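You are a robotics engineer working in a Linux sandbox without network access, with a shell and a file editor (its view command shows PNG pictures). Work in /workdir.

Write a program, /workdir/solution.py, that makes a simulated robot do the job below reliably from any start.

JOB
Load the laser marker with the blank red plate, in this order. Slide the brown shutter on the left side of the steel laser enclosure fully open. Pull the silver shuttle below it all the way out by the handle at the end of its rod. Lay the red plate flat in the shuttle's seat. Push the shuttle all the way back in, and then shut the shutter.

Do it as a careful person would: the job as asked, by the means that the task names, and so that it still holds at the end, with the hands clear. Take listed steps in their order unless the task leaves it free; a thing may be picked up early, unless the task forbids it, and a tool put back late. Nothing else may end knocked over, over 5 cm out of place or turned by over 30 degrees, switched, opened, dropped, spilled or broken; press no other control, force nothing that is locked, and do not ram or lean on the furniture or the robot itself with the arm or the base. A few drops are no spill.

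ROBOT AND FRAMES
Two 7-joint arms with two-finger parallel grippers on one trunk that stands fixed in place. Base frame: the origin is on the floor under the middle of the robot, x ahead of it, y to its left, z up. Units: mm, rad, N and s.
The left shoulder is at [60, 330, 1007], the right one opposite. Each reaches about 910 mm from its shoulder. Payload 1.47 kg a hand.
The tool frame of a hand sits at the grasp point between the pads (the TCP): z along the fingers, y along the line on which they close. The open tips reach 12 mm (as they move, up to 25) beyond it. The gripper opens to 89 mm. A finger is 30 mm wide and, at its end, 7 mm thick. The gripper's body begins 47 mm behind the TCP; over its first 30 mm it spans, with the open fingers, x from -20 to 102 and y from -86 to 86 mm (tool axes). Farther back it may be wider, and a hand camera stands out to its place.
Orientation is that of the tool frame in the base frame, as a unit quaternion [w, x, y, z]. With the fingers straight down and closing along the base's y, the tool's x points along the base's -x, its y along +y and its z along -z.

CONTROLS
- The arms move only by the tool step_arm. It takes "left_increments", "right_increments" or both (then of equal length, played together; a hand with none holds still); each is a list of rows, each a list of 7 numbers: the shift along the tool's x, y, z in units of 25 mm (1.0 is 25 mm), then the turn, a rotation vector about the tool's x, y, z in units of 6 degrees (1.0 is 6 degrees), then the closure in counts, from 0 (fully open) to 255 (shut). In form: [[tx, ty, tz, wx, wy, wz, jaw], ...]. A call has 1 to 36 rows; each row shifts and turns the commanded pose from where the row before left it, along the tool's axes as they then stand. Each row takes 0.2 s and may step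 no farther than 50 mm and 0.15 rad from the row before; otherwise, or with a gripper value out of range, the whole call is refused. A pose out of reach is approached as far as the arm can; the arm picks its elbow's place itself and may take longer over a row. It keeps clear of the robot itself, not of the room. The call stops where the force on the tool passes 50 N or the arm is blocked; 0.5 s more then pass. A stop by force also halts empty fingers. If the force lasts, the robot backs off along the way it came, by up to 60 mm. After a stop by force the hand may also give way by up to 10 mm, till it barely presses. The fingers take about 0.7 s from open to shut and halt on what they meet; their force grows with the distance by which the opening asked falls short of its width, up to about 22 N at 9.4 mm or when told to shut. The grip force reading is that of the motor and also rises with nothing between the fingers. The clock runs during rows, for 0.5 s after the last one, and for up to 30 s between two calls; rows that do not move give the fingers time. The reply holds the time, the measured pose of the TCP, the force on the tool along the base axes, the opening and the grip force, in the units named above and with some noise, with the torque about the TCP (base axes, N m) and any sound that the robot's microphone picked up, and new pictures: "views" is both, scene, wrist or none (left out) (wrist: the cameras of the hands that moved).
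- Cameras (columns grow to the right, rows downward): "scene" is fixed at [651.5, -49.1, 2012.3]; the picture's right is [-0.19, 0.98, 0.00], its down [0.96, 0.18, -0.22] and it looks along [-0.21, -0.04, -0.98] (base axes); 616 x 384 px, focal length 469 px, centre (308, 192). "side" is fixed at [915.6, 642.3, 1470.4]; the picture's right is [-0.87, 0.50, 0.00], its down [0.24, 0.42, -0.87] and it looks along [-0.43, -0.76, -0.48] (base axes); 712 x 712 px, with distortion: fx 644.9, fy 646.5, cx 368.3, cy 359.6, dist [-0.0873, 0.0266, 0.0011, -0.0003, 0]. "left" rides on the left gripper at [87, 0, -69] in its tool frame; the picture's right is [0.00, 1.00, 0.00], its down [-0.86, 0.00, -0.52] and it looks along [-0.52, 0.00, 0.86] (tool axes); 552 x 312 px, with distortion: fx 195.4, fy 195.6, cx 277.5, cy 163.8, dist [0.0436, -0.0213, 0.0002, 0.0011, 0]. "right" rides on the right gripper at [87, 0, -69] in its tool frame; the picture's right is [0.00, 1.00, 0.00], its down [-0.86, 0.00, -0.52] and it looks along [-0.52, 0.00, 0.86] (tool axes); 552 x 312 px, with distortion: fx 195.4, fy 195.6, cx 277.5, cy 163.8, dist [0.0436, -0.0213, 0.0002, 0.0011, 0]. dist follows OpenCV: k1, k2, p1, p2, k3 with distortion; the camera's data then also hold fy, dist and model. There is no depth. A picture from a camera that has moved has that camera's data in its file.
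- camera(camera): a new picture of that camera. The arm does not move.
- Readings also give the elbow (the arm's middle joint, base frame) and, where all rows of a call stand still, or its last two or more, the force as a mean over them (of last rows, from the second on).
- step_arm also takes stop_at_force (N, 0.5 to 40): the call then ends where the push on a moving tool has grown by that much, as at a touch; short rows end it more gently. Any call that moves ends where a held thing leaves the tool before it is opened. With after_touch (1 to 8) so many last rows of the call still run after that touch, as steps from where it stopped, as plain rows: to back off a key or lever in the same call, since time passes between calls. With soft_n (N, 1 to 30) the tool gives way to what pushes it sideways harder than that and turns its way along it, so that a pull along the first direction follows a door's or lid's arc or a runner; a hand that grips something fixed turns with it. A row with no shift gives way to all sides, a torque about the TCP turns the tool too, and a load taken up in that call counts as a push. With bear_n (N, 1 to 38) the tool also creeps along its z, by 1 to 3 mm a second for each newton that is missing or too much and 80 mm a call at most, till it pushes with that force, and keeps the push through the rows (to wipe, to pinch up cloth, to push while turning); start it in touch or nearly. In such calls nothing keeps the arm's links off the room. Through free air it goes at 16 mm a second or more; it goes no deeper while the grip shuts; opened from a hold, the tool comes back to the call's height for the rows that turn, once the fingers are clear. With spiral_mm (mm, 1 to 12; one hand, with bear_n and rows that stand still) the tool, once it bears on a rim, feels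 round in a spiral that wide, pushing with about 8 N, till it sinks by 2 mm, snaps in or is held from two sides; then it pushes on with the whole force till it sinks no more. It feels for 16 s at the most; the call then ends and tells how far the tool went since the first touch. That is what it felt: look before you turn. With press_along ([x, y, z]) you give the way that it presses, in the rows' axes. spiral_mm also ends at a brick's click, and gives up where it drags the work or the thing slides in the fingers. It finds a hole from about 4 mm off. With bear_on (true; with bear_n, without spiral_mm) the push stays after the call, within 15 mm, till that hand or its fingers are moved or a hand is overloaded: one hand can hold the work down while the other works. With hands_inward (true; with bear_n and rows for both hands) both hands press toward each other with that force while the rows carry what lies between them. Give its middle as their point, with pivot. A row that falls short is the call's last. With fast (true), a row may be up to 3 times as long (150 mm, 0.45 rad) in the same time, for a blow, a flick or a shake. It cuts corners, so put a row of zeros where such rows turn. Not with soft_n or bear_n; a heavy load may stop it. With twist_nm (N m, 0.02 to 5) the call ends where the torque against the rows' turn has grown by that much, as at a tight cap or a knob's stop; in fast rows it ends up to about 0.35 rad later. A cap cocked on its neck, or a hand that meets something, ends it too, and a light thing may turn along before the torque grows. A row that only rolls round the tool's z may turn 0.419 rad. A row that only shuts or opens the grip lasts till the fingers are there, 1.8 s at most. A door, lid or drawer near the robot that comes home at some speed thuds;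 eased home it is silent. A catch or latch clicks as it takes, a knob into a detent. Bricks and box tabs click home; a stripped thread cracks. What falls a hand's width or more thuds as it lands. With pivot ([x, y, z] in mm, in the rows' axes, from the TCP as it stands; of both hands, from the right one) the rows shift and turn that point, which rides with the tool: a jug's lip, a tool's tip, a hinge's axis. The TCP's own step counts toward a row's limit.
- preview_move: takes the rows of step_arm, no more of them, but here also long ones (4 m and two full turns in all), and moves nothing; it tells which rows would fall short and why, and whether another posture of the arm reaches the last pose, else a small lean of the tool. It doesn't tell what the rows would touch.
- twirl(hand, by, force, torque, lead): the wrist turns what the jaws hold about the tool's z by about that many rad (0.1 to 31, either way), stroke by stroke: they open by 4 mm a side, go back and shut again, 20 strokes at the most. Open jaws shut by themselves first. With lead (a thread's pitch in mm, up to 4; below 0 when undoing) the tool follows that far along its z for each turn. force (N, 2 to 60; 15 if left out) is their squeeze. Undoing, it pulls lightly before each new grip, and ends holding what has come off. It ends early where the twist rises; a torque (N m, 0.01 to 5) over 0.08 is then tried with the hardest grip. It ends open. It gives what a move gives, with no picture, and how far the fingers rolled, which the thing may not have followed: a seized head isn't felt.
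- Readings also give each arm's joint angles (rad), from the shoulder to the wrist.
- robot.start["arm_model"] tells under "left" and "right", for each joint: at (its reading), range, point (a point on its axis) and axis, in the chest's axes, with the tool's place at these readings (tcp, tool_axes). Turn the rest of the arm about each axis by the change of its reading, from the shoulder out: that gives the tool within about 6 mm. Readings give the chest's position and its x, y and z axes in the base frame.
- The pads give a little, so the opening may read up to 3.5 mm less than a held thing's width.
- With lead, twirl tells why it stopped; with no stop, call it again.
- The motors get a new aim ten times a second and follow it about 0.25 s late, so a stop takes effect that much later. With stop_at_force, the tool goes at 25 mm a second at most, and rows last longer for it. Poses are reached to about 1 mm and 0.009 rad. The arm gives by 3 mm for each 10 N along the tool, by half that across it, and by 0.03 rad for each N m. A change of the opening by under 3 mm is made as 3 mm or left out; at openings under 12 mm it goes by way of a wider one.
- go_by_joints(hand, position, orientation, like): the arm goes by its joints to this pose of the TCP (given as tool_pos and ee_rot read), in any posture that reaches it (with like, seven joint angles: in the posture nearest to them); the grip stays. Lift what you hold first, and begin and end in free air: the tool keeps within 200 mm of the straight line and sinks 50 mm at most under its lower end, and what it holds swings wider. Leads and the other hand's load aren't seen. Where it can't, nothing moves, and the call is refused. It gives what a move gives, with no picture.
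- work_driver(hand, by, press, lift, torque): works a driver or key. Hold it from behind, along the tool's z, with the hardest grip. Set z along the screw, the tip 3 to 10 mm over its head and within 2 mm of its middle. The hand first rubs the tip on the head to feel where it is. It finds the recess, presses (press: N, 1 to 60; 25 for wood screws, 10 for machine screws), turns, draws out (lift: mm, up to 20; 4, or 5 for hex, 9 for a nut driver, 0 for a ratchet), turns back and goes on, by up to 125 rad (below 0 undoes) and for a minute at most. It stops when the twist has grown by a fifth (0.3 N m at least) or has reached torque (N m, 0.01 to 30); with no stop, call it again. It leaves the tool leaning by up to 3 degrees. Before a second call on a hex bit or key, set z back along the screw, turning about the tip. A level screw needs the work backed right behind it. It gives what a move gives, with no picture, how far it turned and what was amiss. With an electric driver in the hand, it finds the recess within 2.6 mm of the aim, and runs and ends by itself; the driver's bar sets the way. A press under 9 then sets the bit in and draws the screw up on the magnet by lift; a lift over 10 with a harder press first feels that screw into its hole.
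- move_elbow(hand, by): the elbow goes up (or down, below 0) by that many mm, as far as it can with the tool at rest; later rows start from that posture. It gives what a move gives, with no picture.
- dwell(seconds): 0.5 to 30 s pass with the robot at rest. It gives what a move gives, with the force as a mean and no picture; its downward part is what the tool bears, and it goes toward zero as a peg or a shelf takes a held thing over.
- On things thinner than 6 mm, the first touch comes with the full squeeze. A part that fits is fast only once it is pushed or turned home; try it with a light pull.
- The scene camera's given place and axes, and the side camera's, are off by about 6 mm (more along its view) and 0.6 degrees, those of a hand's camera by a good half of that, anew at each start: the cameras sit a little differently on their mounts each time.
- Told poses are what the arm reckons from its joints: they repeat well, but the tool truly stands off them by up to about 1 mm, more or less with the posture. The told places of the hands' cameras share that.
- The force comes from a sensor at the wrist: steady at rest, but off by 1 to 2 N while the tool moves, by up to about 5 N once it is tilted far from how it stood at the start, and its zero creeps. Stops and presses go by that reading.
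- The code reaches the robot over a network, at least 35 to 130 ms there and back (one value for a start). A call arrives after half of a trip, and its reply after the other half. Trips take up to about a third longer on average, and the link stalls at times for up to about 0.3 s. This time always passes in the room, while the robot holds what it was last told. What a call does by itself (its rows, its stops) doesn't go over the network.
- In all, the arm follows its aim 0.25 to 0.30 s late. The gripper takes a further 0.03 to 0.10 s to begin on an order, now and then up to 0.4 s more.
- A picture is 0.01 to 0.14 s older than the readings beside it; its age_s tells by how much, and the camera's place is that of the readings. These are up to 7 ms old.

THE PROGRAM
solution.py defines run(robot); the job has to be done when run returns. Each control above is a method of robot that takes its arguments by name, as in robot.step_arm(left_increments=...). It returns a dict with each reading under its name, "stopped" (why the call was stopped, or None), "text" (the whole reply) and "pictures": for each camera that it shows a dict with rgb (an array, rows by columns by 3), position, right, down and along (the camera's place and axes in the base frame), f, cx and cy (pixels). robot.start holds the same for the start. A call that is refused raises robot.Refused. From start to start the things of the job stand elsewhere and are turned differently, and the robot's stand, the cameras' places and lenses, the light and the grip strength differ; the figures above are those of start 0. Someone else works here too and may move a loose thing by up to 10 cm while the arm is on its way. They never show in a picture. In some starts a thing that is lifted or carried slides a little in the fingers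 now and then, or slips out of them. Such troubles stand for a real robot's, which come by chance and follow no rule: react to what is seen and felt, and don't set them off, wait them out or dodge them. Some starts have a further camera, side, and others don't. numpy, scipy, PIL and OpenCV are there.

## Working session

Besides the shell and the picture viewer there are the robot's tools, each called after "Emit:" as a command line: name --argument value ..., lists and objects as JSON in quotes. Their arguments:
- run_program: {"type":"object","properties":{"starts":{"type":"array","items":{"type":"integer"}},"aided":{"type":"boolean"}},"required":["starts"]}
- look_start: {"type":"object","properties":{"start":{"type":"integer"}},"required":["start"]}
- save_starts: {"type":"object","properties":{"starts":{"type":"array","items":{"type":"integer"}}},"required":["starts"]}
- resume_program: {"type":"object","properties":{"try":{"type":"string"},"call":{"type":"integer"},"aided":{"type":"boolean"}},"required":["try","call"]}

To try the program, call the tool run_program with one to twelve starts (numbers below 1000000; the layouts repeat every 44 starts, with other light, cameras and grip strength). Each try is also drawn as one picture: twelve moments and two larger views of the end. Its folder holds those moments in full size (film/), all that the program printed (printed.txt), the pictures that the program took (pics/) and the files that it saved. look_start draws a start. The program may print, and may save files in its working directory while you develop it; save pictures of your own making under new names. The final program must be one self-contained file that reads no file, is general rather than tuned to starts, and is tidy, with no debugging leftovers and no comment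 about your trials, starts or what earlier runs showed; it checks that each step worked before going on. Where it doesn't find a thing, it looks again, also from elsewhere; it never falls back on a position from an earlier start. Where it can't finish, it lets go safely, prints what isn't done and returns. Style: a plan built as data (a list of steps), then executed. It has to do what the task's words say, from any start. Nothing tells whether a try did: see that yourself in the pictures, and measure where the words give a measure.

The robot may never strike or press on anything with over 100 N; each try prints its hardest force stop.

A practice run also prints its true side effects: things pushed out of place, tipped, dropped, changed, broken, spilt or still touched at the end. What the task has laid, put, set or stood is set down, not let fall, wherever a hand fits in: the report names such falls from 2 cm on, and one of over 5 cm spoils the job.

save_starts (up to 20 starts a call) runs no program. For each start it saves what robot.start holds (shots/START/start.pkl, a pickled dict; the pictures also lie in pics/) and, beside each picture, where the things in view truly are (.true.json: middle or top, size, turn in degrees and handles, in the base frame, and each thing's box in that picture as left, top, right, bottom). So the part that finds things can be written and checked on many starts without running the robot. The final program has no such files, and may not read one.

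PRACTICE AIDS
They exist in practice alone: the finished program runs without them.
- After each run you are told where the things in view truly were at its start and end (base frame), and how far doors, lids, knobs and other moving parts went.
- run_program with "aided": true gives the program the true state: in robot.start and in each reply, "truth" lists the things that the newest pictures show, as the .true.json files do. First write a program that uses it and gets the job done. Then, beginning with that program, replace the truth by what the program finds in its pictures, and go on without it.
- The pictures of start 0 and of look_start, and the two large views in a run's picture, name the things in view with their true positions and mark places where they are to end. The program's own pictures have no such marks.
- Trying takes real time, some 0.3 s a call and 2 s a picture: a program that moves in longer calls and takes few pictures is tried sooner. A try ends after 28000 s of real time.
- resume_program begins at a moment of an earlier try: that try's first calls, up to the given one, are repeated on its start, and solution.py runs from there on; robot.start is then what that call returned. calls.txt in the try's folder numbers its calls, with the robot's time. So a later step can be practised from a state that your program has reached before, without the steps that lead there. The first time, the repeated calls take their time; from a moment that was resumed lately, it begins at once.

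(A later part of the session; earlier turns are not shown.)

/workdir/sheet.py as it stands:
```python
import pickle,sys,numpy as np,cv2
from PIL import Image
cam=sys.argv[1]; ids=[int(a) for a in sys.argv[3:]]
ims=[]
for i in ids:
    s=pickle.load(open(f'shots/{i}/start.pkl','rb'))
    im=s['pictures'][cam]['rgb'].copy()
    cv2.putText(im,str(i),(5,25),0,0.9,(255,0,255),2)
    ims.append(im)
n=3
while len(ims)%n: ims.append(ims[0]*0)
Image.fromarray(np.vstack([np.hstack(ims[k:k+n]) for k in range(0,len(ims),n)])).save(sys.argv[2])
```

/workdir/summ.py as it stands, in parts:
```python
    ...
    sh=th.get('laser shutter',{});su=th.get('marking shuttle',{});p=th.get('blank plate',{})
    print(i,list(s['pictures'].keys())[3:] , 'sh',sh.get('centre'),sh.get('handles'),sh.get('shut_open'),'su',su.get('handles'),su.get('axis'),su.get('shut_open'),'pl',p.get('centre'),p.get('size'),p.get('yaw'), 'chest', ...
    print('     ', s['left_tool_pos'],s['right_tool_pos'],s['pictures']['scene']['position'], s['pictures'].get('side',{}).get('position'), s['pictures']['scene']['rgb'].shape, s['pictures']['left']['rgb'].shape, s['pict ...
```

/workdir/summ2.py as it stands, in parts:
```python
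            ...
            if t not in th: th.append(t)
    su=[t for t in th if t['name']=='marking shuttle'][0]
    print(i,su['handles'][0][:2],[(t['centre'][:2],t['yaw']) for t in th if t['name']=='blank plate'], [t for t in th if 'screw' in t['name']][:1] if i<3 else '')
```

View /workdir/v/a.png

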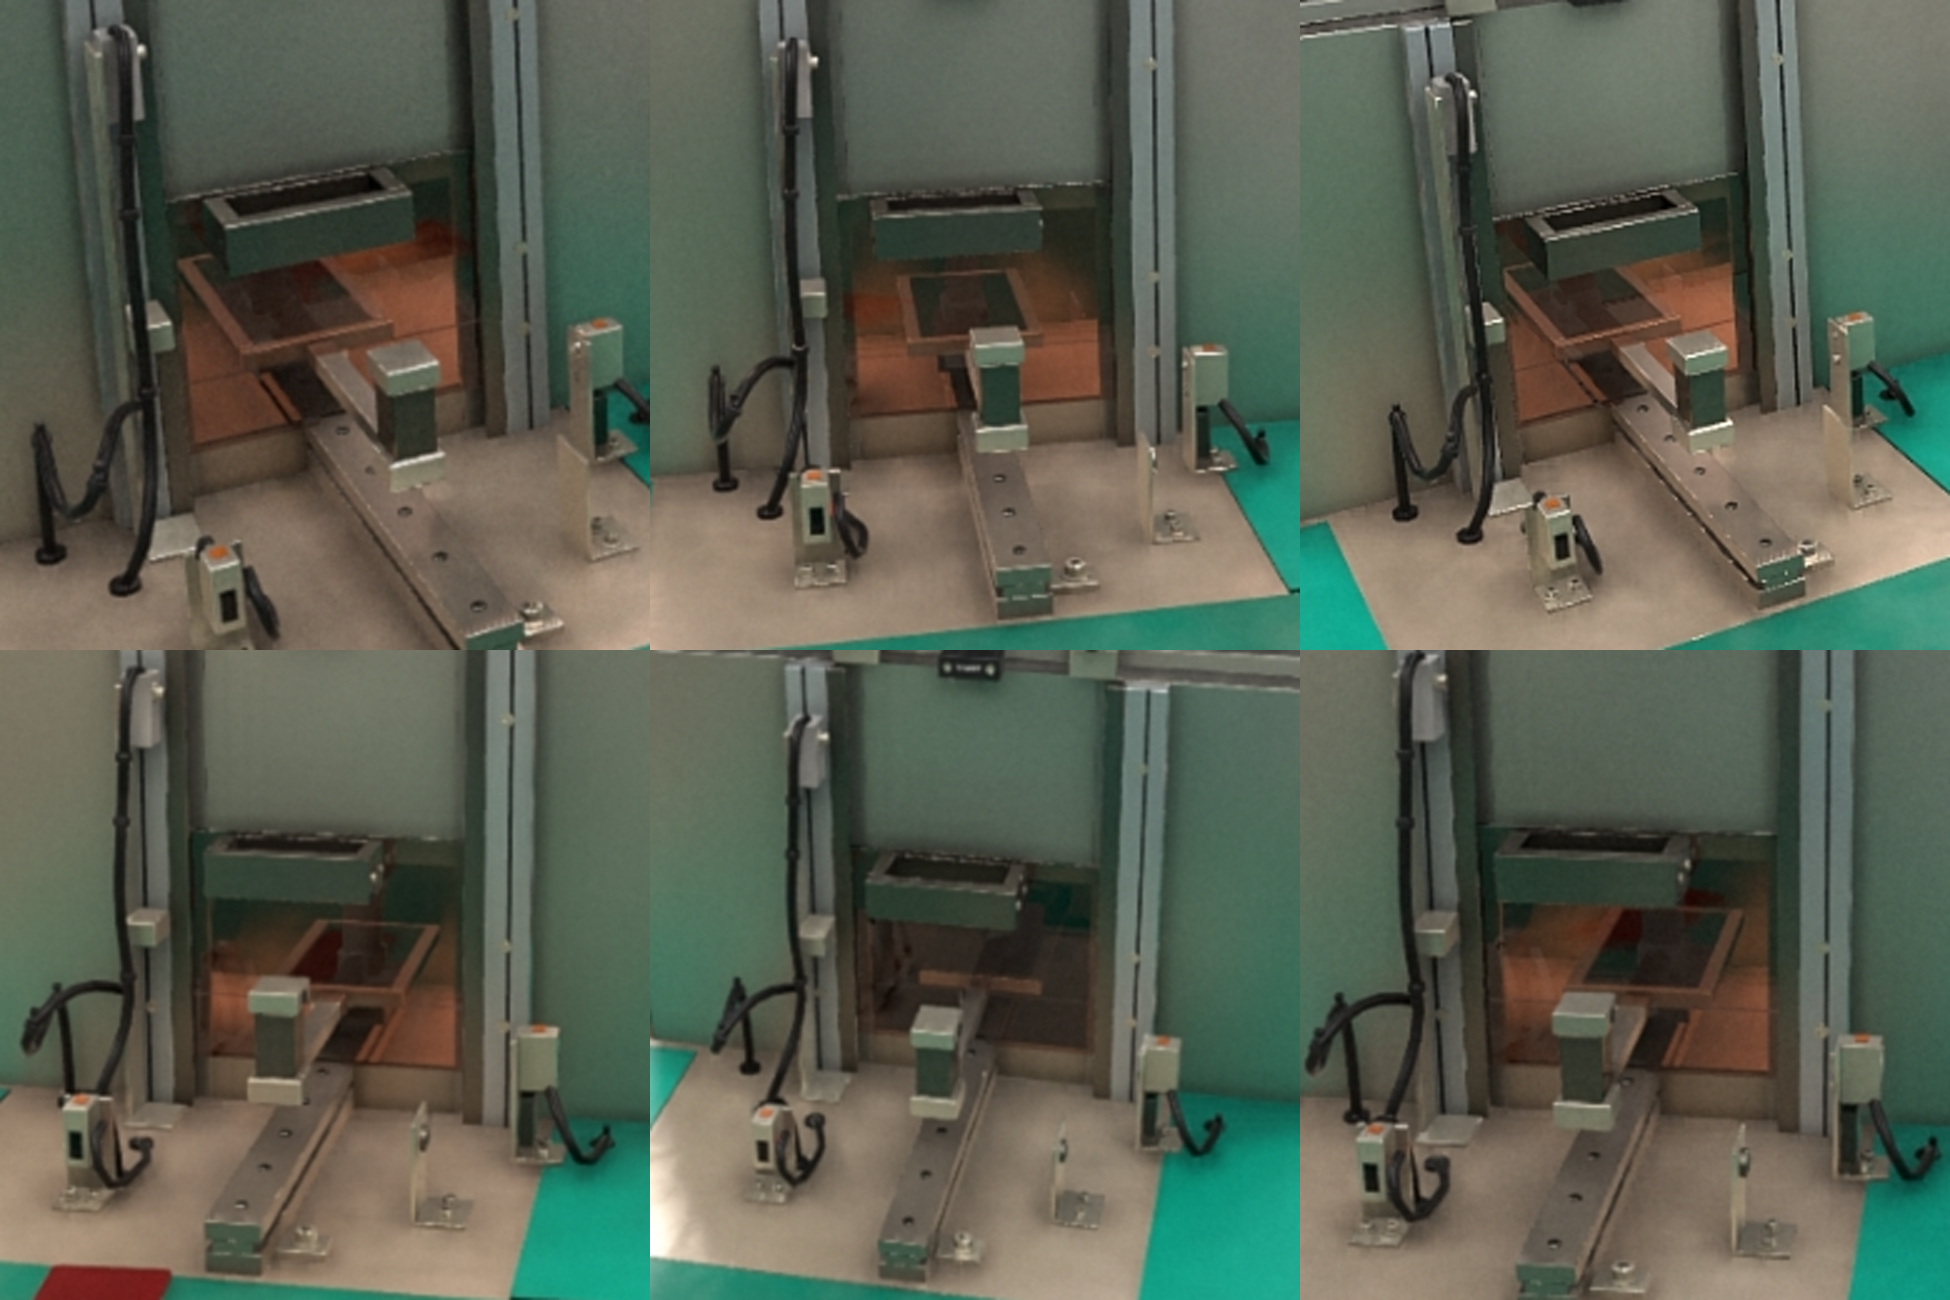

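```bash
cd /workdir; cat > dv.py <<'E'
import pickle,json,glob,os,numpy as np,cv2
from PIL import Image
def start(i): return pickle.load(open(f'/workdir/shots/{i}/start.pkl','rb'))
def things(i):
    th=[]
    for f in sorted(glob.glob(f'/workdir/shots/{i}/pics/*.true.json')):
        for t in json.load(open(f))['things']:
            t.pop('box',None)
            if t not in th: th.append(t)
    return th
def station(i):
    su=[t for t in things(i) if t['name']=='marking shuttle'][0]
    a=su['axis']; return np.array([su['handles'][0][0],su['handles'][0][1],np.arctan2(a[1],a[0])-np.pi/2])
def s2b(st,P):
    P=np.asarray(P,float); c,s=np.cos(st[2]),np.sin(st[2])
    return np.stack([st[0]+c*P[...,0]-s*P[...,1],st[1]+s*P[...,0]+c*P[...,1],P[...,2]],-1)
def b2s(st,P):
    P=np.asarray(P,float); c,s=np.cos(st[2]),np.sin(st[2]); x=P[...,0]-st[0]; y=P[...,1]-st[1]
    return np.stack([c*x+s*y,-s*x+c*y,P[...,2]],-1)
def proj(p,P):
    d=np.asarray(P,float)-np.asarray(p['position'])
    z=d@np.asarray(p['along']); z=np.where(z<1,np.nan,z)
    x=d@np.asarray(p['right'])/z; y=d@np.asarray(p['down'])/z
    if p.get('dist') is not None:
        k1,k2,p1,p2,k3=p['dist']; r=x*x+y*y; g=1+k1*r+k2*r*r+k3*r**3
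        g=np.where(r>3.2,np.nan,g)
        x,y=x*g+2*p1*x*y+p2*(r+2*x*x), y*g+p1*(r+2*y*y)+2*p2*x*y
    return np.stack([p['cx']+p['f']*x,p['cy']+p.get('fy',p['f'])*y],-1)
def ray(p,uv):
    uv=np.asarray(uv,float)
    x0=(uv[...,0]-p['cx'])/p['f']; y0=(uv[...,1]-p['cy'])/p.get('fy',p['f']); x,y=x0,y0
    if p.get('dist') is not None:
        k1,k2,p1,p2,k3=p['dist']
        for _ in range(12):
            r=x*x+y*y; g=1+k1*r+k2*r*r+k3*r**3
            x,y=(x0-2*p1*x*y-p2*(r+2*x*x))/g,(y0-p1*(r+2*y*y)-2*p2*x*y)/g
    return x[...,None]*np.asarray(p['right'])+y[...,None]*np.asarray(p['down'])+np.asarray(p['along'])
def sample(p,P):
    uv=np.nan_to_num(proj(p,P),nan=-99).astype(np.float32)
    im=cv2.remap(p['rgb'],uv[...,0],uv[...,1],cv2.INTER_CUBIC)
    h,w=p['rgb'].shape[:2]
    ok=(uv[...,0]>0)&(uv[...,0]<w-1)&(uv[...,1]>0)&(uv[...,1]<h-1)
    return im,ok
def grid(im,a0,b0,res,step,flipb=False):
    im=np.ascontiguousarray(im)
    h,w=im.shape[:2]
    for a in np.arange(np.ceil(a0/step)*step,a0+w*res,step):
        u=int(round((a-a0)/res)); cv2.line(im,(u,0),(u,8),(255,0,255),1); cv2.putText(im,'%d'%a,(u+2,20),0,0.4,(255,0,255),1)
        for b in np.arange(np.ceil((b0-(h*res if flipb else 0))/step)*step,b0+(0 if flipb else h*res),step):
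            v=int(round(abs(b-b0)/res)); cv2.drawMarker(im,(u,v),(255,0,255),cv2.MARKER_CROSS,5,1)
    for b in np.arange(np.ceil((b0-(h*res if flipb else 0))/step)*step,b0+(0 if flipb else h*res),step):
        v=int(round(abs(b-b0)/res)); cv2.putText(im,'%d'%b,(2,v-2),0,0.4,(255,0,255),1)
    return im
def save(im,n): Image.fromarray(np.clip(im,0,255).astype(np.uint8)).save('/workdir/v/'+n)
E
python3 - <<'E'
from dv import *
for i in range(44):
    st=station(i)
    print(i,st.round(2),[(t['centre'][:2],t['yaw'],b2s(st,t['centre'])[:2].round().tolist()) for t in things(i) if t['name']=='blank plate'])
res=1.0
Y,X=np.meshgrid(np.arange(-600,900,res),np.arange(-500,600,res))
acc=[]
for i in range(44):
    s=start(i); im,ok=sample(s['pictures']['scene'],s2b(station(i),np.stack([X,Y,0*X+900],-1)))
    im=im.astype(np.float16); im[~ok]=np.nan; acc.append(im)
acc=np.array(acc)
m=np.concatenate([np.nanmedian(acc[:,k:k+100].astype(np.float32),0) for k in range(0,1100,100)])
save(grid(np.nan_to_num(m).astype(np.uint8),-600,-500,res,100),'a.png')
E
```

```text
0 [ 661. -191.    0.] [([668.0, 234.0], 51.0, [7.0, 425.0])]
1 [ 611. -341.    0.] [([524.0, 12.0], 15.0, [-87.0, 353.0]), ([610.0, 23.0], -90.0, [-1.0, 364.0])]
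2 [ 611. -241.    0.] [([520.0, -105.0], 173.0, [-91.0, 136.0]), ([610.0, 159.0], -90.0, [-1.0, 400.0])]
3 [ 711. -241.    0.] [([687.0, 61.0], 0.0, [-24.0, 302.0])]
4 [ 561. -291.    0.] [([759.0, 29.0], -79.0, [198.0, 320.0]), ([560.0, 260.0], -90.0, [-1.0, 551.0])]
5 [ 711. -241.    0.] [([792.0, -60.0], -149.0, [81.0, 181.0]), ([664.0, 190.0], -90.0, [-47.0, 431.0])]
6 [ 711. -241.    0.] [([892.0, 73.0], -92.0, [181.0, 314.0]), ([672.0, 190.0], -90.0, [-39.0, 431.0])]
7 [ 611. -341.    0.] [([662.0, -39.0], 14.0, [51.0, 302.0]), ([563.0, 90.0], -90.0, [-48.0, 431.0])]
8 [ 661. -241.    0.] [([673.0, 182.0], -179.0, [12.0, 423.0]), ([571.0, 190.0], -90.0, [-90.0, 431.0])]
9 [ 661. -291.    0.] [([728.0, -24.0], -67.0, [67.0, 267.0])]
10 [ 561. -291.    0.] [([509.0, -130.0], 8.0, [-52.0, 161.0])]
11 [ 611. -241.    0.] [([801.0, 20.0], -78.0, [190.0, 261.0]), ([666.0, 190.0], -90.0, [55.0, 431.0])]
12 [ 661. -291.    0.] [([583.0, 65.0], -112.0, [-78.0, 356.0]), ([660.0, 216.0], -90.0, [-1.0, 507.0])]
13 [ 611. -241.    0.] [([553.0, -15.0], 147.0, [-58.0, 226.0]), ([542.0, 190.0], -90.0, [-69.0, 431.0])]
14 [ 561. -391.    0.] [([726.0, -36.0], -154.0, [165.0, 355.0])]
15 [ 661. -341.    0.] [([659.0, -17.0], -39.0, [-2.0, 324.0])]
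16 [ 661. -191.    0.] [([856.0, 33.0], -97.0, [195.0, 224.0])]
17 [ 661. -241.    0.] [([739.0, 234.0], 49.0, [78.0, 475.0])]
18 [ 711. -341.    0.] [([876.0, -96.0], -30.0, [165.0, 245.0])]
19 [ 661. -291.    0.] [([592.0, -3.0], -58.0, [-69.0, 288.0])]
20 [ 661. -291.    0.] [([578.0, 29.0], 12.0, [-83.0, 320.0])]
21 [ 711. -291.    0.] [([619.0, -46.0], -113.0, [-92.0, 245.0]), ([639.0, 140.0], -90.0, [-72.0, 431.0])]
22 [ 611. -241.    0.] [([697.0, 246.0], -105.0, [86.0, 487.0]), ([610.0, 225.0], -90.0, [-1.0, 466.0])]
23 [ 711. -241.    0.] [([751.0, 142.0], 112.0, [40.0, 383.0])]
24 [ 561. -291.    0.] [([657.0, 34.0], -20.0, [96.0, 325.0]), ([560.0, 87.0], -90.0, [-1.0, 378.0])]
25 [ 611. -341.    0.] [([654.0, -189.0], 95.0, [43.0, 152.0])]
26 [ 561. -291.    0.] [([591.0, 143.0], -65.0, [30.0, 434.0]), ([560.0, 276.0], -90.0, [-1.0, 567.0])]
27 [ 262.   -744.     -0.79] [([488.0, -751.0], -36.0, [165.0, 155.0])]
28 [ 761. -291.    0.] [([838.0, -43.0], 166.0, [77.0, 248.0]), ([760.0, 61.0], -90.0, [-1.0, 352.0])]
29 [ 611. -241.    0.] [([563.0, -65.0], 85.0, [-48.0, 176.0])]
30 [ 711. -241.    0.] [([831.0, -24.0], -30.0, [120.0, 217.0]), ([710.0, 78.0], -90.0, [-1.0, 319.0])]
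31 [ 561. -291.    0.] [([483.0, -171.0], 176.0, [-78.0, 120.0]), ([560.0, 62.0], -90.0, [-1.0, 353.0])]
32 [ 661. -191.    0.] [([867.0, 338.0], -154.0, [206.0, 529.0])]
33 [ 561. -291.    0.] [([711.0, -64.0], 109.0, [150.0, 227.0]), ([560.0, 14.0], -90.0, [-1.0, 305.0])]
34 [ 711. -241.    0.] [([651.0, -29.0], -140.0, [-60.0, 212.0]), ([603.0, 190.0], -90.0, [-108.0, 431.0])]
35 [ 611. -241.    0.] [([618.0, 133.0], -116.0, [7.0, 374.0]), ([714.0, 190.0], -90.0, [103.0, 431.0])]
36 [ 661. -291.    0.] [([680.0, -61.0], 5.0, [19.0, 230.0])]
37 [ 561. -291.    0.] [([580.0, -139.0], -24.0, [19.0, 152.0])]
38 [ 611. -241.    0.] [([743.0, 223.0], 117.0, [132.0, 464.0]), ([610.0, 254.0], -90.0, [-1.0, 495.0])]
39 [ 561. -291.    0.] [([603.0, -103.0], -70.0, [42.0, 188.0]), ([487.0, 140.0], -90.0, [-74.0, 431.0])]
40 [ 561. -291.    0.] [([731.0, -56.0], 91.0, [170.0, 235.0]), ([560.0, 55.0], -90.0, [-1.0, 346.0])]
41 [ 561. -391.    0.] [([511.0, -75.0], -88.0, [-50.0, 316.0]), ([653.0, 40.0], -90.0, [92.0, 431.0])]
42 [ 661. -191.    0.] [([674.0, -16.0], -172.0, [13.0, 175.0])]
43 [ 661. -291.    0.] [([635.0, -141.0], 32.0, [-26.0, 150.0])]<stdin>:12: RuntimeWarning: All-NaN slice encountered
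```

View /workdir/v/a.png

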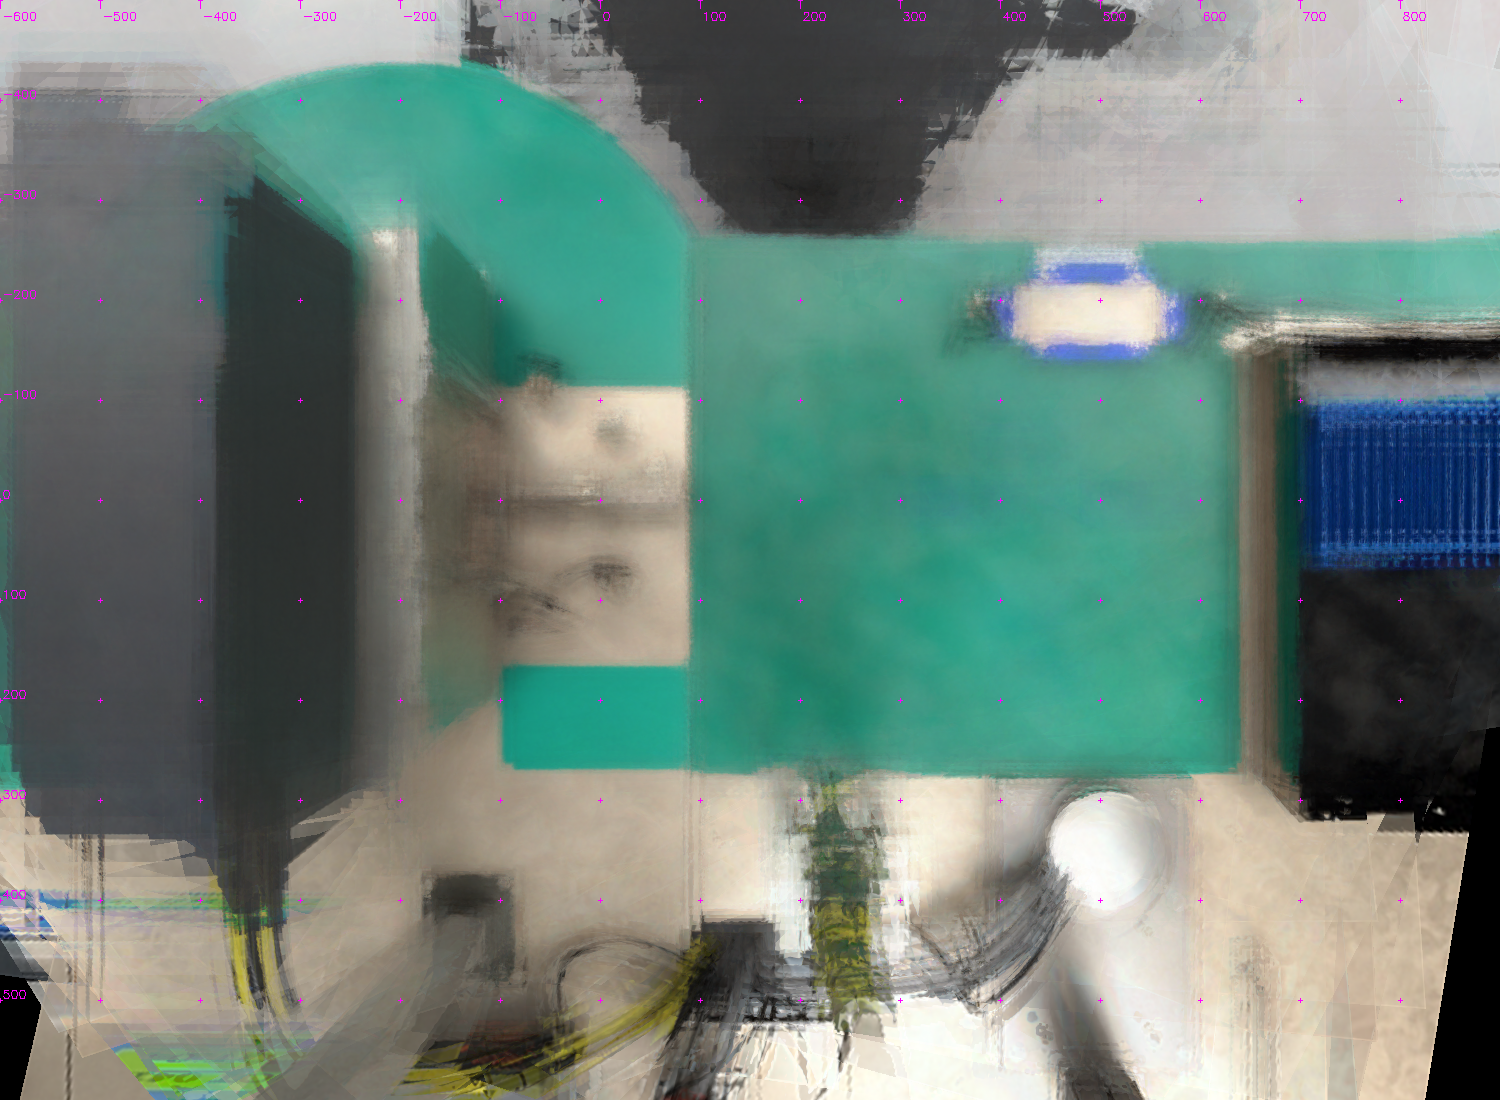

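```bash
cd /workdir; python3 - <<'E' 2>/dev/null
from dv import *
S=[start(i) for i in range(44)]
res=0.7
X,Z=np.meshgrid(np.arange(320,-320,-res),np.arange(1480,880,-res))
outs=[]
for y in (-100,-130):
    acc=[]
    for i in range(44):
        im,ok=sample(S[i]['pictures']['side'],s2b(station(i),np.stack([X,0*X+y,Z],-1)))
        im=im.astype(np.float16); im[~ok]=np.nan; acc.append(im)
    acc=np.array(acc)
    m=np.concatenate([np.nanmedian(acc[:,k:k+100].astype(np.float32),0) for k in range(0,X.shape[0],100)])
    m=np.nan_to_num(m).astype(np.uint8)[:,::-1]
    outs.append(grid(m,-320,1480,res,50,True))
save(np.hstack(outs),'a.png')
E
python3 sheet.py side v/s1.png 1 6 23 27 30 28; python3 -c "
from PIL import Image
im=Image.open('/workdir/v/s1.png'); im.resize((1800,1200)).save('/workdir/v/s1.png')"
```

```text
(no output)
```

View /workdir/v/a.png

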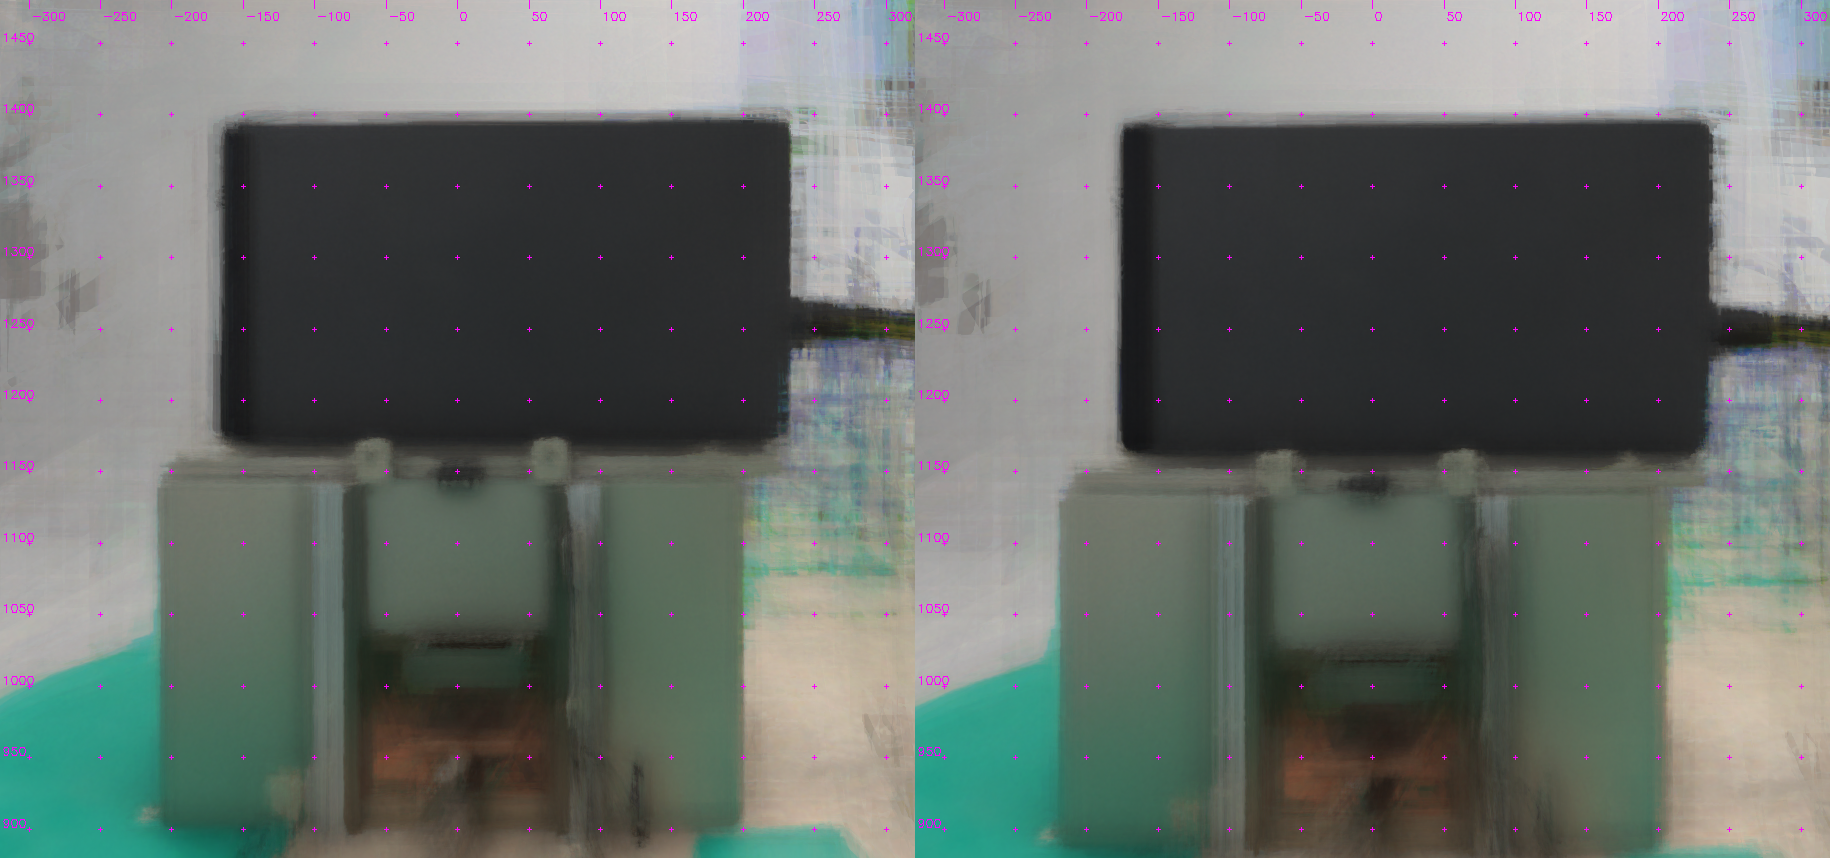

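View /workdir/v/s1.png

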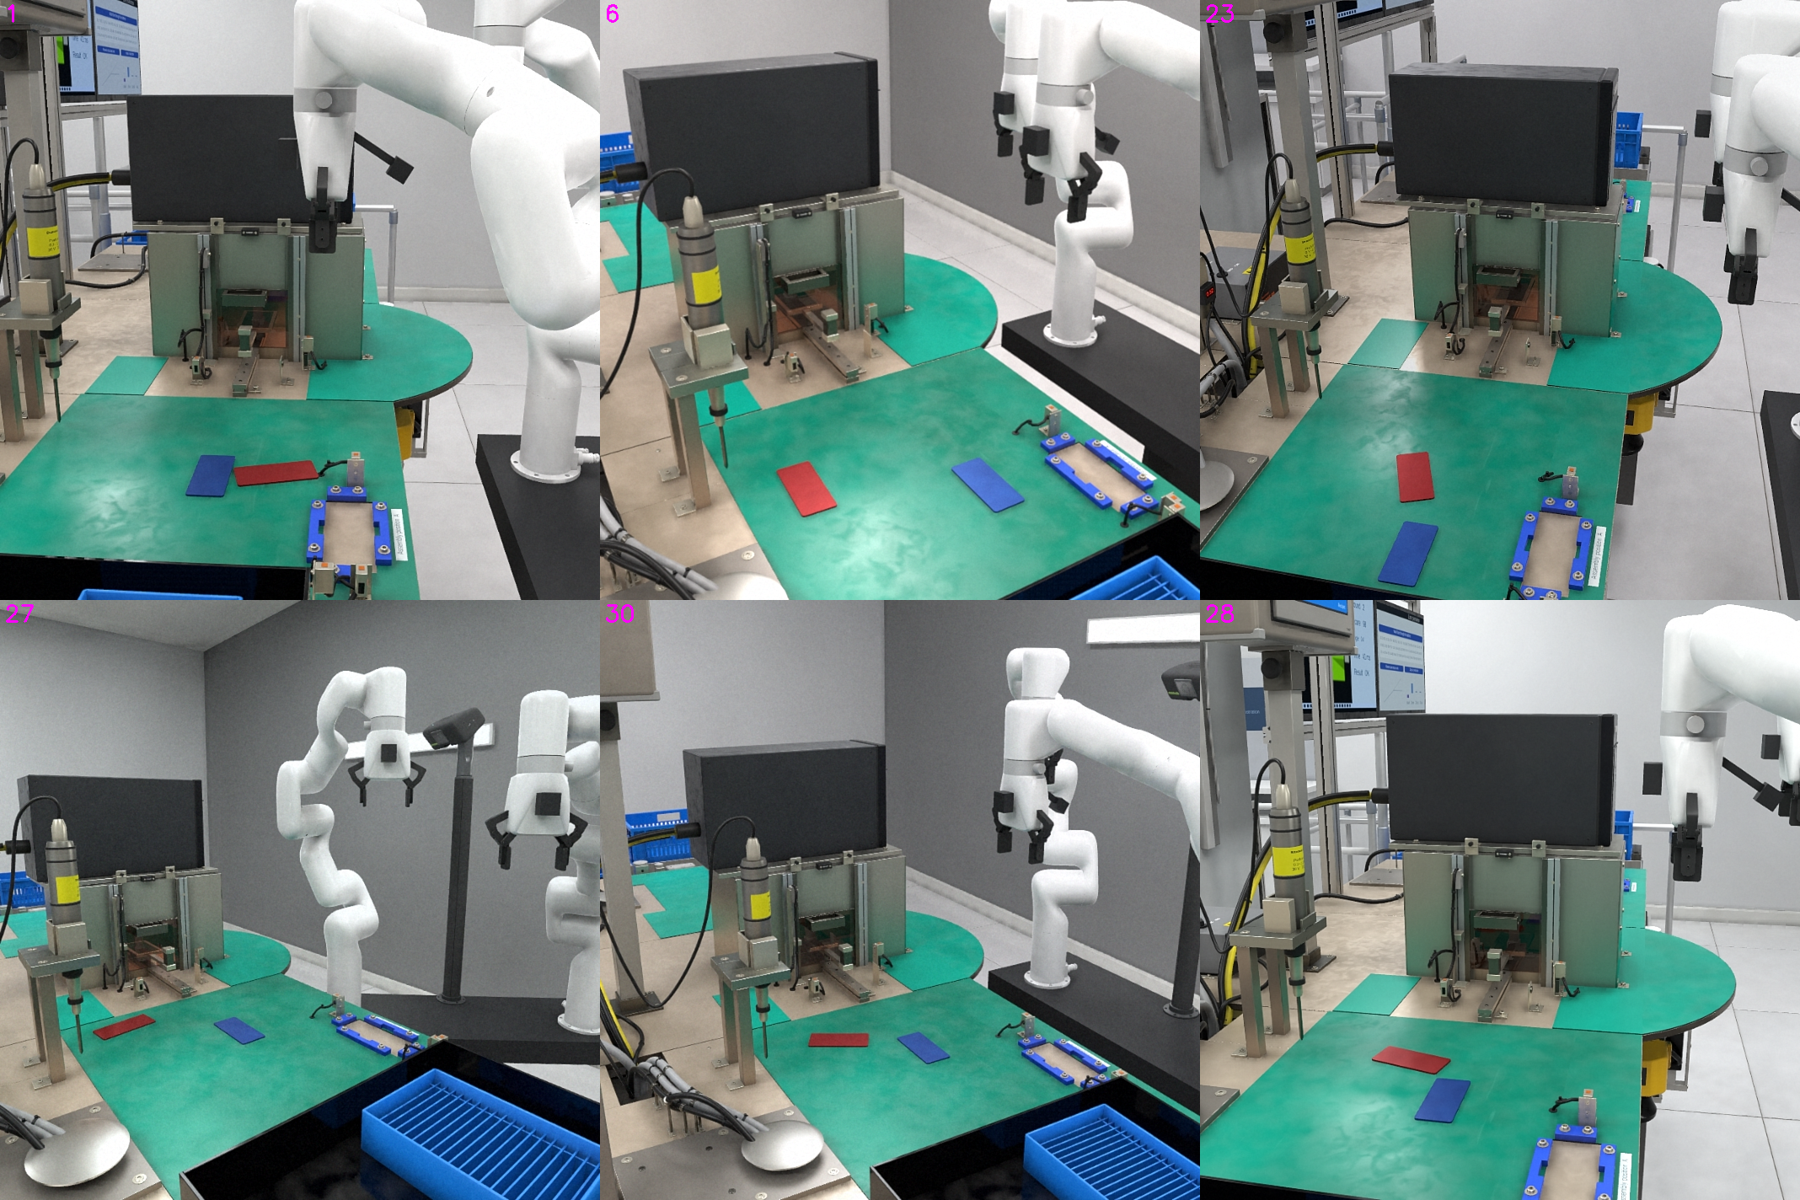

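```bash
cd /workdir; python3 - <<'E' 2>/dev/null
from dv import *
S=[start(i) for i in range(44)]
def med(P,cams):
    acc=[]
    for i in range(44):
      for c in cams:
        im,ok=sample(S[i]['pictures'][c],s2b(station(i),P))
        im=im.astype(np.float16); im[~ok]=np.nan; acc.append(im)
    acc=np.array(acc)
    m=np.concatenate([np.nanmedian(acc[:,k:k+100].astype(np.float32),0) for k in range(0,P.shape[0],100)])
    return np.nan_to_num(m).astype(np.uint8)
res=1.0
Y,X=np.meshgrid(np.arange(-400,0,res),np.arange(-280,320,res))
a=grid(med(np.stack([X,Y,0*X+1392],-1),['scene']),-400,-280,res,50)
b=grid(med(np.stack([X,Y,0*X+1150],-1),['scene']),-400,-280,res,50)
res=0.5
Y,X=np.meshgrid(np.arange(110,340,res),np.arange(170,470,res))
c=grid(med(np.stack([X,Y,0*X+1050],-1),['scene','side']),110,170,res,50)
res=0.75
X,Z=np.meshgrid(np.arange(150,500,res),np.arange(1340,890,-res))
d=grid(med(np.stack([X,0*X+222,Z],-1),['side']),150,1340,res,50,True)
save(np.hstack([a,b,c,d]),'a.png')
E
```

```text
(no output)
```

View /workdir/v/a.png

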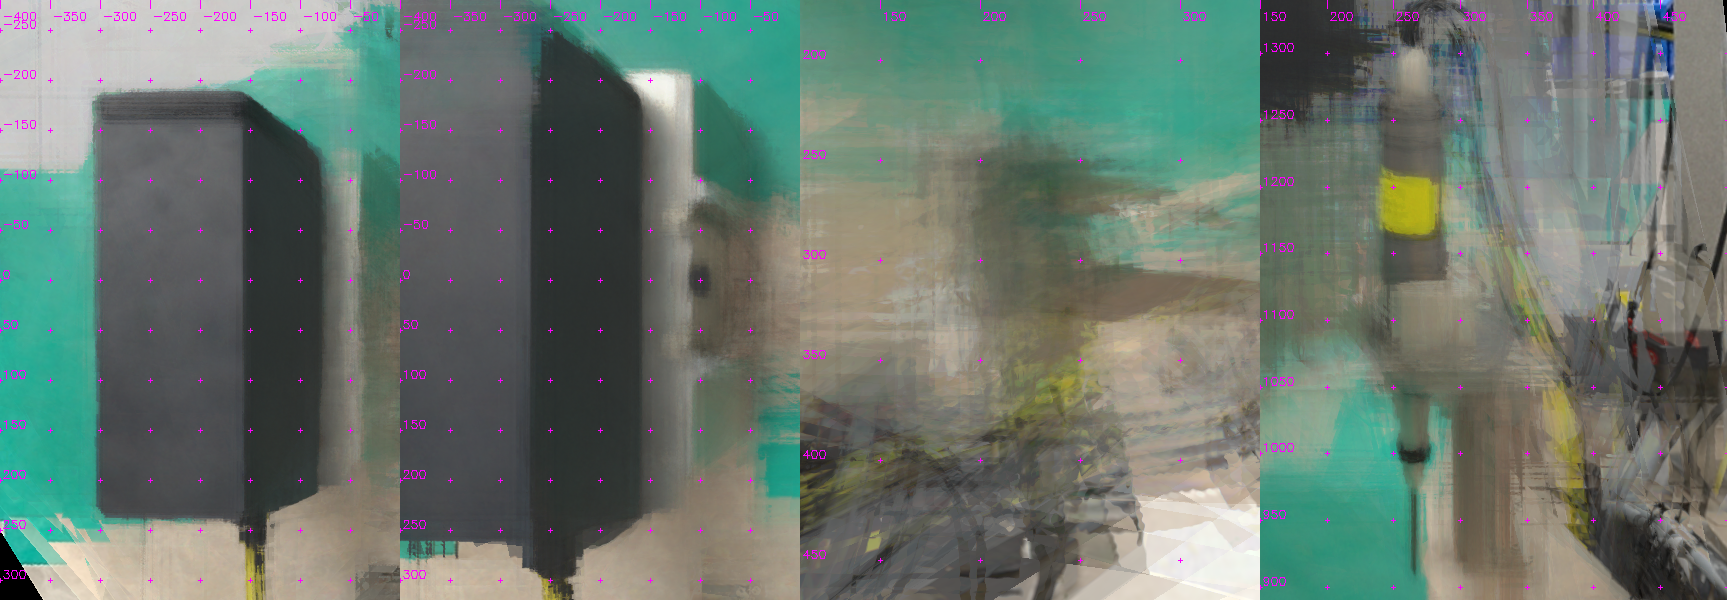

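```bash
cd /workdir; python3 - <<'E'
from dv import *
from scipy.spatial.transform import Rotation as Rot
np.set_printoptions(precision=3,suppress=True,linewidth=200)
def fk(m,q):
    R=np.eye(3);t=np.zeros(3);pts=[];axs=[]
    for i in range(7):
        a=np.array(m['axis'][i]);a=a/np.linalg.norm(a);p=np.array(m['point'][i])
        pts.append(R@p+t);axs.append(R@a)
        Ri=Rot.from_rotvec(a*(q[i]-m['at'][i])).as_matrix()
        t=t+R@(p-Ri@p);R=R@Ri
    return R@np.array(m['tcp'])+t,R@np.array(m['tool_axes']).T,np.array(pts),np.array(axs)
s0=start(0)
for h in ('left','right'):
    p,R,pts,axs=fk(s0['arm_model'][h],np.zeros(7)); print(h,p,'\n',R,'\n',np.hstack([pts,axs]))
for i in range(0,44,3):
    s=start(i)
    for h in ('left','right'):
        p,R,_,_=fk(s0['arm_model'][h],s[h+'_joint angles'])
        q=s[h+'_ee_rot']
        print(i,h,p+s['chest position']-s[h+'_tool_pos'],np.round(s[h+'_joint angles'],2),Rot.from_quat(q,scalar_first=True).as_matrix()[:,0].round(2))
E
```

```text
left [-41.156 330.027 882.301] 
 [[-1.  0. -0.]
 [-0. -1. -0.]
 [-0. -0.  1.]] 
 [[ 60.    330.      0.      0.      0.     -1.   ]
 [ 60.    330.      0.      0.      1.      0.   ]
 [ 59.972 330.018 292.958  -0.      0.     -1.   ]
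 [112.446 329.987 292.972   0.      1.     -0.   ]
 [ 34.898 330.015 635.512   0.      0.     -1.   ]
 [ 34.898 330.015 635.512   0.      1.     -0.   ]
 [-41.171 330.026 732.501   0.      0.     -1.   ]]
right [ -41.171 -329.937  882.308] 
 [[-1.  0. -0.]
 [-0. -1.  0.]
 [-0.  0.  1.]] 
 [[  60.    -330.       0.       0.       0.       1.   ]
 [  60.    -330.       0.      -0.       1.       0.   ]
 [  60.033 -330.011  293.005   -0.      -0.       1.   ]
 [ 112.476 -329.989  293.01    -0.       1.      -0.   ]
 [  34.922 -330.041  635.523   -0.       0.       1.   ]
 [  34.922 -330.041  635.523   -0.       1.      -0.   ]
 [ -41.152 -329.991  732.507   -0.       0.       1.   ]]
0 left [0.131 0.24  0.191] [ 0.64 -0.09  0.17  1.22  0.02  2.01 -2.33] [-1.  0.  0.]
0 right [-0.295  0.084  0.26 ] [ 0.95 -0.4  -0.18  1.31 -0.08  2.21 -2.4 ] [-1.  0. -0.]
3 left [-0.312 -0.395  0.869] [ 0.73 -0.1   0.06  1.16  0.01  2.07 -2.35] [-1.  0.  0.]
3 right [-0.411  0.212  0.196] [ 1.26 -0.76 -0.42  1.79 -0.32  2.05 -2.34] [-1.  0. -0.]
6 left [ 0.024 -0.109 -0.059] [ 0.8   0.27 -0.25  0.92  0.07  1.95 -2.56] [-1.  0.  0.]
6 right [ 0.143 -0.144 -0.096] [ 1.16 -0.6  -0.42  1.74 -0.25  1.95 -2.43] [-1.  0.  0.]
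9 left [-0.085  0.425  0.659] [ 0.83  0.26 -0.3   0.94  0.08  1.95 -2.57] [-1.  0. -0.]
9 right [-0.125  0.272  0.168] [ 1.27 -0.53 -0.46  1.44 -0.27  2.16 -2.43] [-1.  0.  0.]
12 left [-0.452  0.017  0.27 ] [ 0.33  0.29  0.44  0.91 -0.13  1.96 -2.44] [-1. -0. -0.]
12 right [-0.356  0.078  0.209] [ 1.26 -0.63 -0.43  1.58 -0.29  2.13 -2.39] [-1.  0.  0.]
15 left [-0.391 -0.533  0.301] [ 0.62  0.46  0.13  0.63 -0.07  2.05 -2.43] [-1.  0.  0.]
15 right [0.463 0.331 0.451] [ 1.23 -0.79 -0.39  1.81 -0.32  2.06 -2.35] [-1. -0. -0.]
18 left [0.14  0.188 0.493] [ 1.    0.06 -0.07  1.12  0.    1.96 -2.21] [-1.  0. -0.]
18 right [-0.152  0.01   0.17 ] [ 0.99 -0.52 -0.18  1.38 -0.11  2.27 -2.38] [-1. -0. -0.]
21 left [ 0.012  0.158 -0.242] [ 0.48  0.33  0.27  0.84 -0.09  1.98 -2.45] [-1.  0.  0.]
21 right [ 0.208 -0.278  0.252] [ 1.36 -0.61 -0.44  1.42 -0.32  2.26 -2.36] [-1.  0.  0.]
24 left [ 0.17  -0.175  0.146] [ 0.64  0.51  0.13  0.55 -0.08  2.09 -2.42] [-1.  0.  0.]
24 right [ 0.109  0.307 -0.002] [ 1.23 -0.64 -0.36  1.38 -0.3   2.35 -2.42] [-1. -0. -0.]
27 left [ 0.017 -0.585 -0.071] [ 0.61  0.47  0.18  0.62 -0.09  2.06 -2.42] [-1.  0.  0.]
27 right [ 0.004  0.149 -0.452] [ 0.98 -0.53 -0.16  1.32 -0.11  2.34 -2.38] [-1. -0. -0.]
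30 left [-0.067 -0.179  0.909] [ 0.53  0.34  0.2   0.82 -0.07  1.98 -2.45] [-1.  0.  0.]
30 right [0.293 0.057 0.373] [ 0.98 -0.47 -0.18  1.32 -0.11  2.28 -2.39] [-1.  0.  0.]
33 left [ 0.719  0.582 -0.649] [ 0.81 -0.02  0.11  1.3   0.    1.86 -2.22] [-1.  0.  0.]
33 right [ 0.217  0.426 -0.127] [ 1.01 -0.51 -0.17  1.25 -0.12  2.4  -2.37] [-1.  0.  0.]
36 left [ 0.169 -0.34   0.081] [ 0.95  0.1  -0.02  1.04  0.    2.   -2.21] [-1.  0.  0.]
36 right [-0.147  0.329 -0.258] [ 1.3  -0.66 -0.41  1.51 -0.31  2.23 -2.37] [-1.  0.  0.]
39 left [-0.726 -0.22   0.477] [ 0.61  0.5   0.21  0.56 -0.11  2.08 -2.41] [-1.  0.  0.]
39 right [ 0.153 -0.187 -0.065] [ 1.28 -0.71 -0.39  1.56 -0.31  2.23 -2.36] [-1. -0.  0.]
42 left [-0.069 -0.091  0.336] [ 0.62 -0.13  0.01  1.42  0.    1.85 -2.51] [-1.  0.  0.]
42 right [0.21  0.477 0.479] [-1.18 -0.29  0.12  1.3   0.04  2.13  2.09] [-1. -0.  0.]
```

```bash
cd /workdir; cat > xlib.py <<'E'
import numpy as np, pickle
from scipy.spatial.transform import Rotation as Rot
np.set_printoptions(precision=2,suppress=True,linewidth=200)
def unit(v):
    v=np.asarray(v,float); return v/np.linalg.norm(v)
def frame(z,x):
    z=unit(z); x=np.asarray(x,float); x=unit(x-z*(x@z)); return np.stack([x,np.cross(z,x),z],1)
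def rv(v): return Rot.from_rotvec(v).as_matrix()
class X:
    def __init__(s,robot):
        s.r=robot; s.last=robot.start; s.jaw={'left':0,'right':0}; s.n=0; s.shots=[]
        for h in s.jaw:
            if s.last[h+'_width']<85: s.jaw[h]=int(np.clip(255*(1-s.last[h+'_width']/89),0,255))
    def station(s,st): s.o=np.array([st[0],st[1],0.]); s.RS=rv([0,0,st[2]])
    def P(s,*p): return s.o+s.RS@np.array(p,float)
    def pose(s,h): return np.array(s.last[h+'_tool_pos']),Rot.from_quat(s.last[h+'_ee_rot'],scalar_first=True).as_matrix()
    def show(s,h,tag=''):
        p,R=s.pose(h); l=s.last
        print(tag,'t',l['t'],h,'S',s.RS.T@(p-s.o),'z',s.RS.T@R[:,2],'q',np.array(l[h+'_joint angles']),'F',l[h+'_force'],'M',l[h+'_moment'],'w',l[h+'_width'],l[h+'_grasp_force'],'stop',l['stopped'], [t for t in l['text'].split('\n') if not t.startswith(('left_','right_','t:','chest'))])
    def rows(s,h,p1,R1,jaw,step,turn=0.12):
        p,R=s.pose(h); w=Rot.from_matrix(R.T@R1).as_rotvec()
        n=max(1,int(np.ceil(max(np.linalg.norm(p1-p)/step,np.linalg.norm(w)/turn))))
        out=[]
        for k in range(n):
            d=(R@rv(w*k/n)).T@(p1-p)/n
            out.append([*map(float,d/25),*map(float,np.degrees(w/n)/6),int(jaw)])
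        return out
    def go(s,h,p1=None,R1=None,jaw=None,step=35,hold=0,tag='',**k):
        p,R=s.pose(h)
        p1=p if p1 is None else p1; R1=R if R1 is None else R1
        if jaw is not None: s.jaw[h]=jaw
        rows=s.rows(h,p1,R1,s.jaw[h],step)+[[0,0,0,0,0,0,int(s.jaw[h])]]*hold
        for i in range(0,len(rows),36):
            s.last=s.r.step_arm(**{h+'_increments':rows[i:i+36]},**k)
            if s.last['stopped']: break
        p,R=s.pose(h)
        s.show(h,tag+' err %s %.3f'%(p-p1,Rot.from_matrix(R.T@R1).magnitude()))
        return s.last
    def goS(s,h,p,z=None,x=None,**k):
        return s.go(h,s.P(*p),None if z is None else s.RS@frame(z,x),**k)
    def shot(s,c,tag=''):
        r=s.r.camera(camera=c); p=dict(r['pictures'][c]); p['tag']=tag; p['cam']=c; p['st']=(s.o,s.RS)
        p['read']={k:v for k,v in s.last.items() if k!='pictures'}
        s.shots.append(p); pickle.dump(s.shots,open('shots.pkl','wb'))
        if 'truth' in r: print('truth',[(t['name'],t['centre'],t.get('now'),t.get('yaw'),t.get('tilt')) for t in r['truth']])
        return p
def true_station(robot):
    su=[t for t in robot.start['truth'] if t['name']=='marking shuttle'][0]
    a=su['axis']; h=np.array(su['handles'][0])-np.array(a)*su['now']
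    return [h[0],h[1],np.arctan2(a[1],a[0])-np.pi/2]
E
cat > e1.py <<'E'
def run(robot):
    x=X(robot); print(robot.start['truth']); x.station(true_station(robot))
    x.go('left',np.array([250,450,1300.]))
    x.shot('scene')
    h='right'
    x.goS(h,(-250,150,1250),(0,0,-1),(-1,1,0))
    x.goS(h,(-80,100,1200),(0,0,-1),(0,1,0)); x.shot(h)
    x.goS(h,(0,60,1150)); x.shot(h)
    x.goS(h,(0,20,1060)); x.shot(h)
    x.goS(h,(-50,20,1040)); x.shot(h)
    x.goS(h,(50,20,1040)); x.shot(h)
    x.goS(h,(0,40,1040),(0,-0.5,-0.87),(0,1,0)); x.shot(h)
    x.goS(h,(0,0,1080),(0,-0.7,-0.7),(0,1,0)); x.shot(h)
    x.goS(h,(-100,60,1080),(0,0,-1),(0,1,0)); x.shot(h)
    x.goS(h,(-80,20,1080),(0.7,-0.3,-0.7),(0.3,1,0)); x.shot(h)
    x.goS(h,(-80,0,1050),(0.7,-0.7,0),(1,1,0)); x.shot(h); x.shot('side')
    x.goS(h,(-60,-30,1040),(0.7,-0.7,0),(1,1,0),jaw=120); x.shot(h); x.shot('side'); x.shot('scene')
    for j in (0,40,80,120,160,200,230,255):
        x.go(h,jaw=j,hold=3,tag='jaw %d'%j)
E
cat xlib.py e1.py > solution.py
```

```text
(no output)
```

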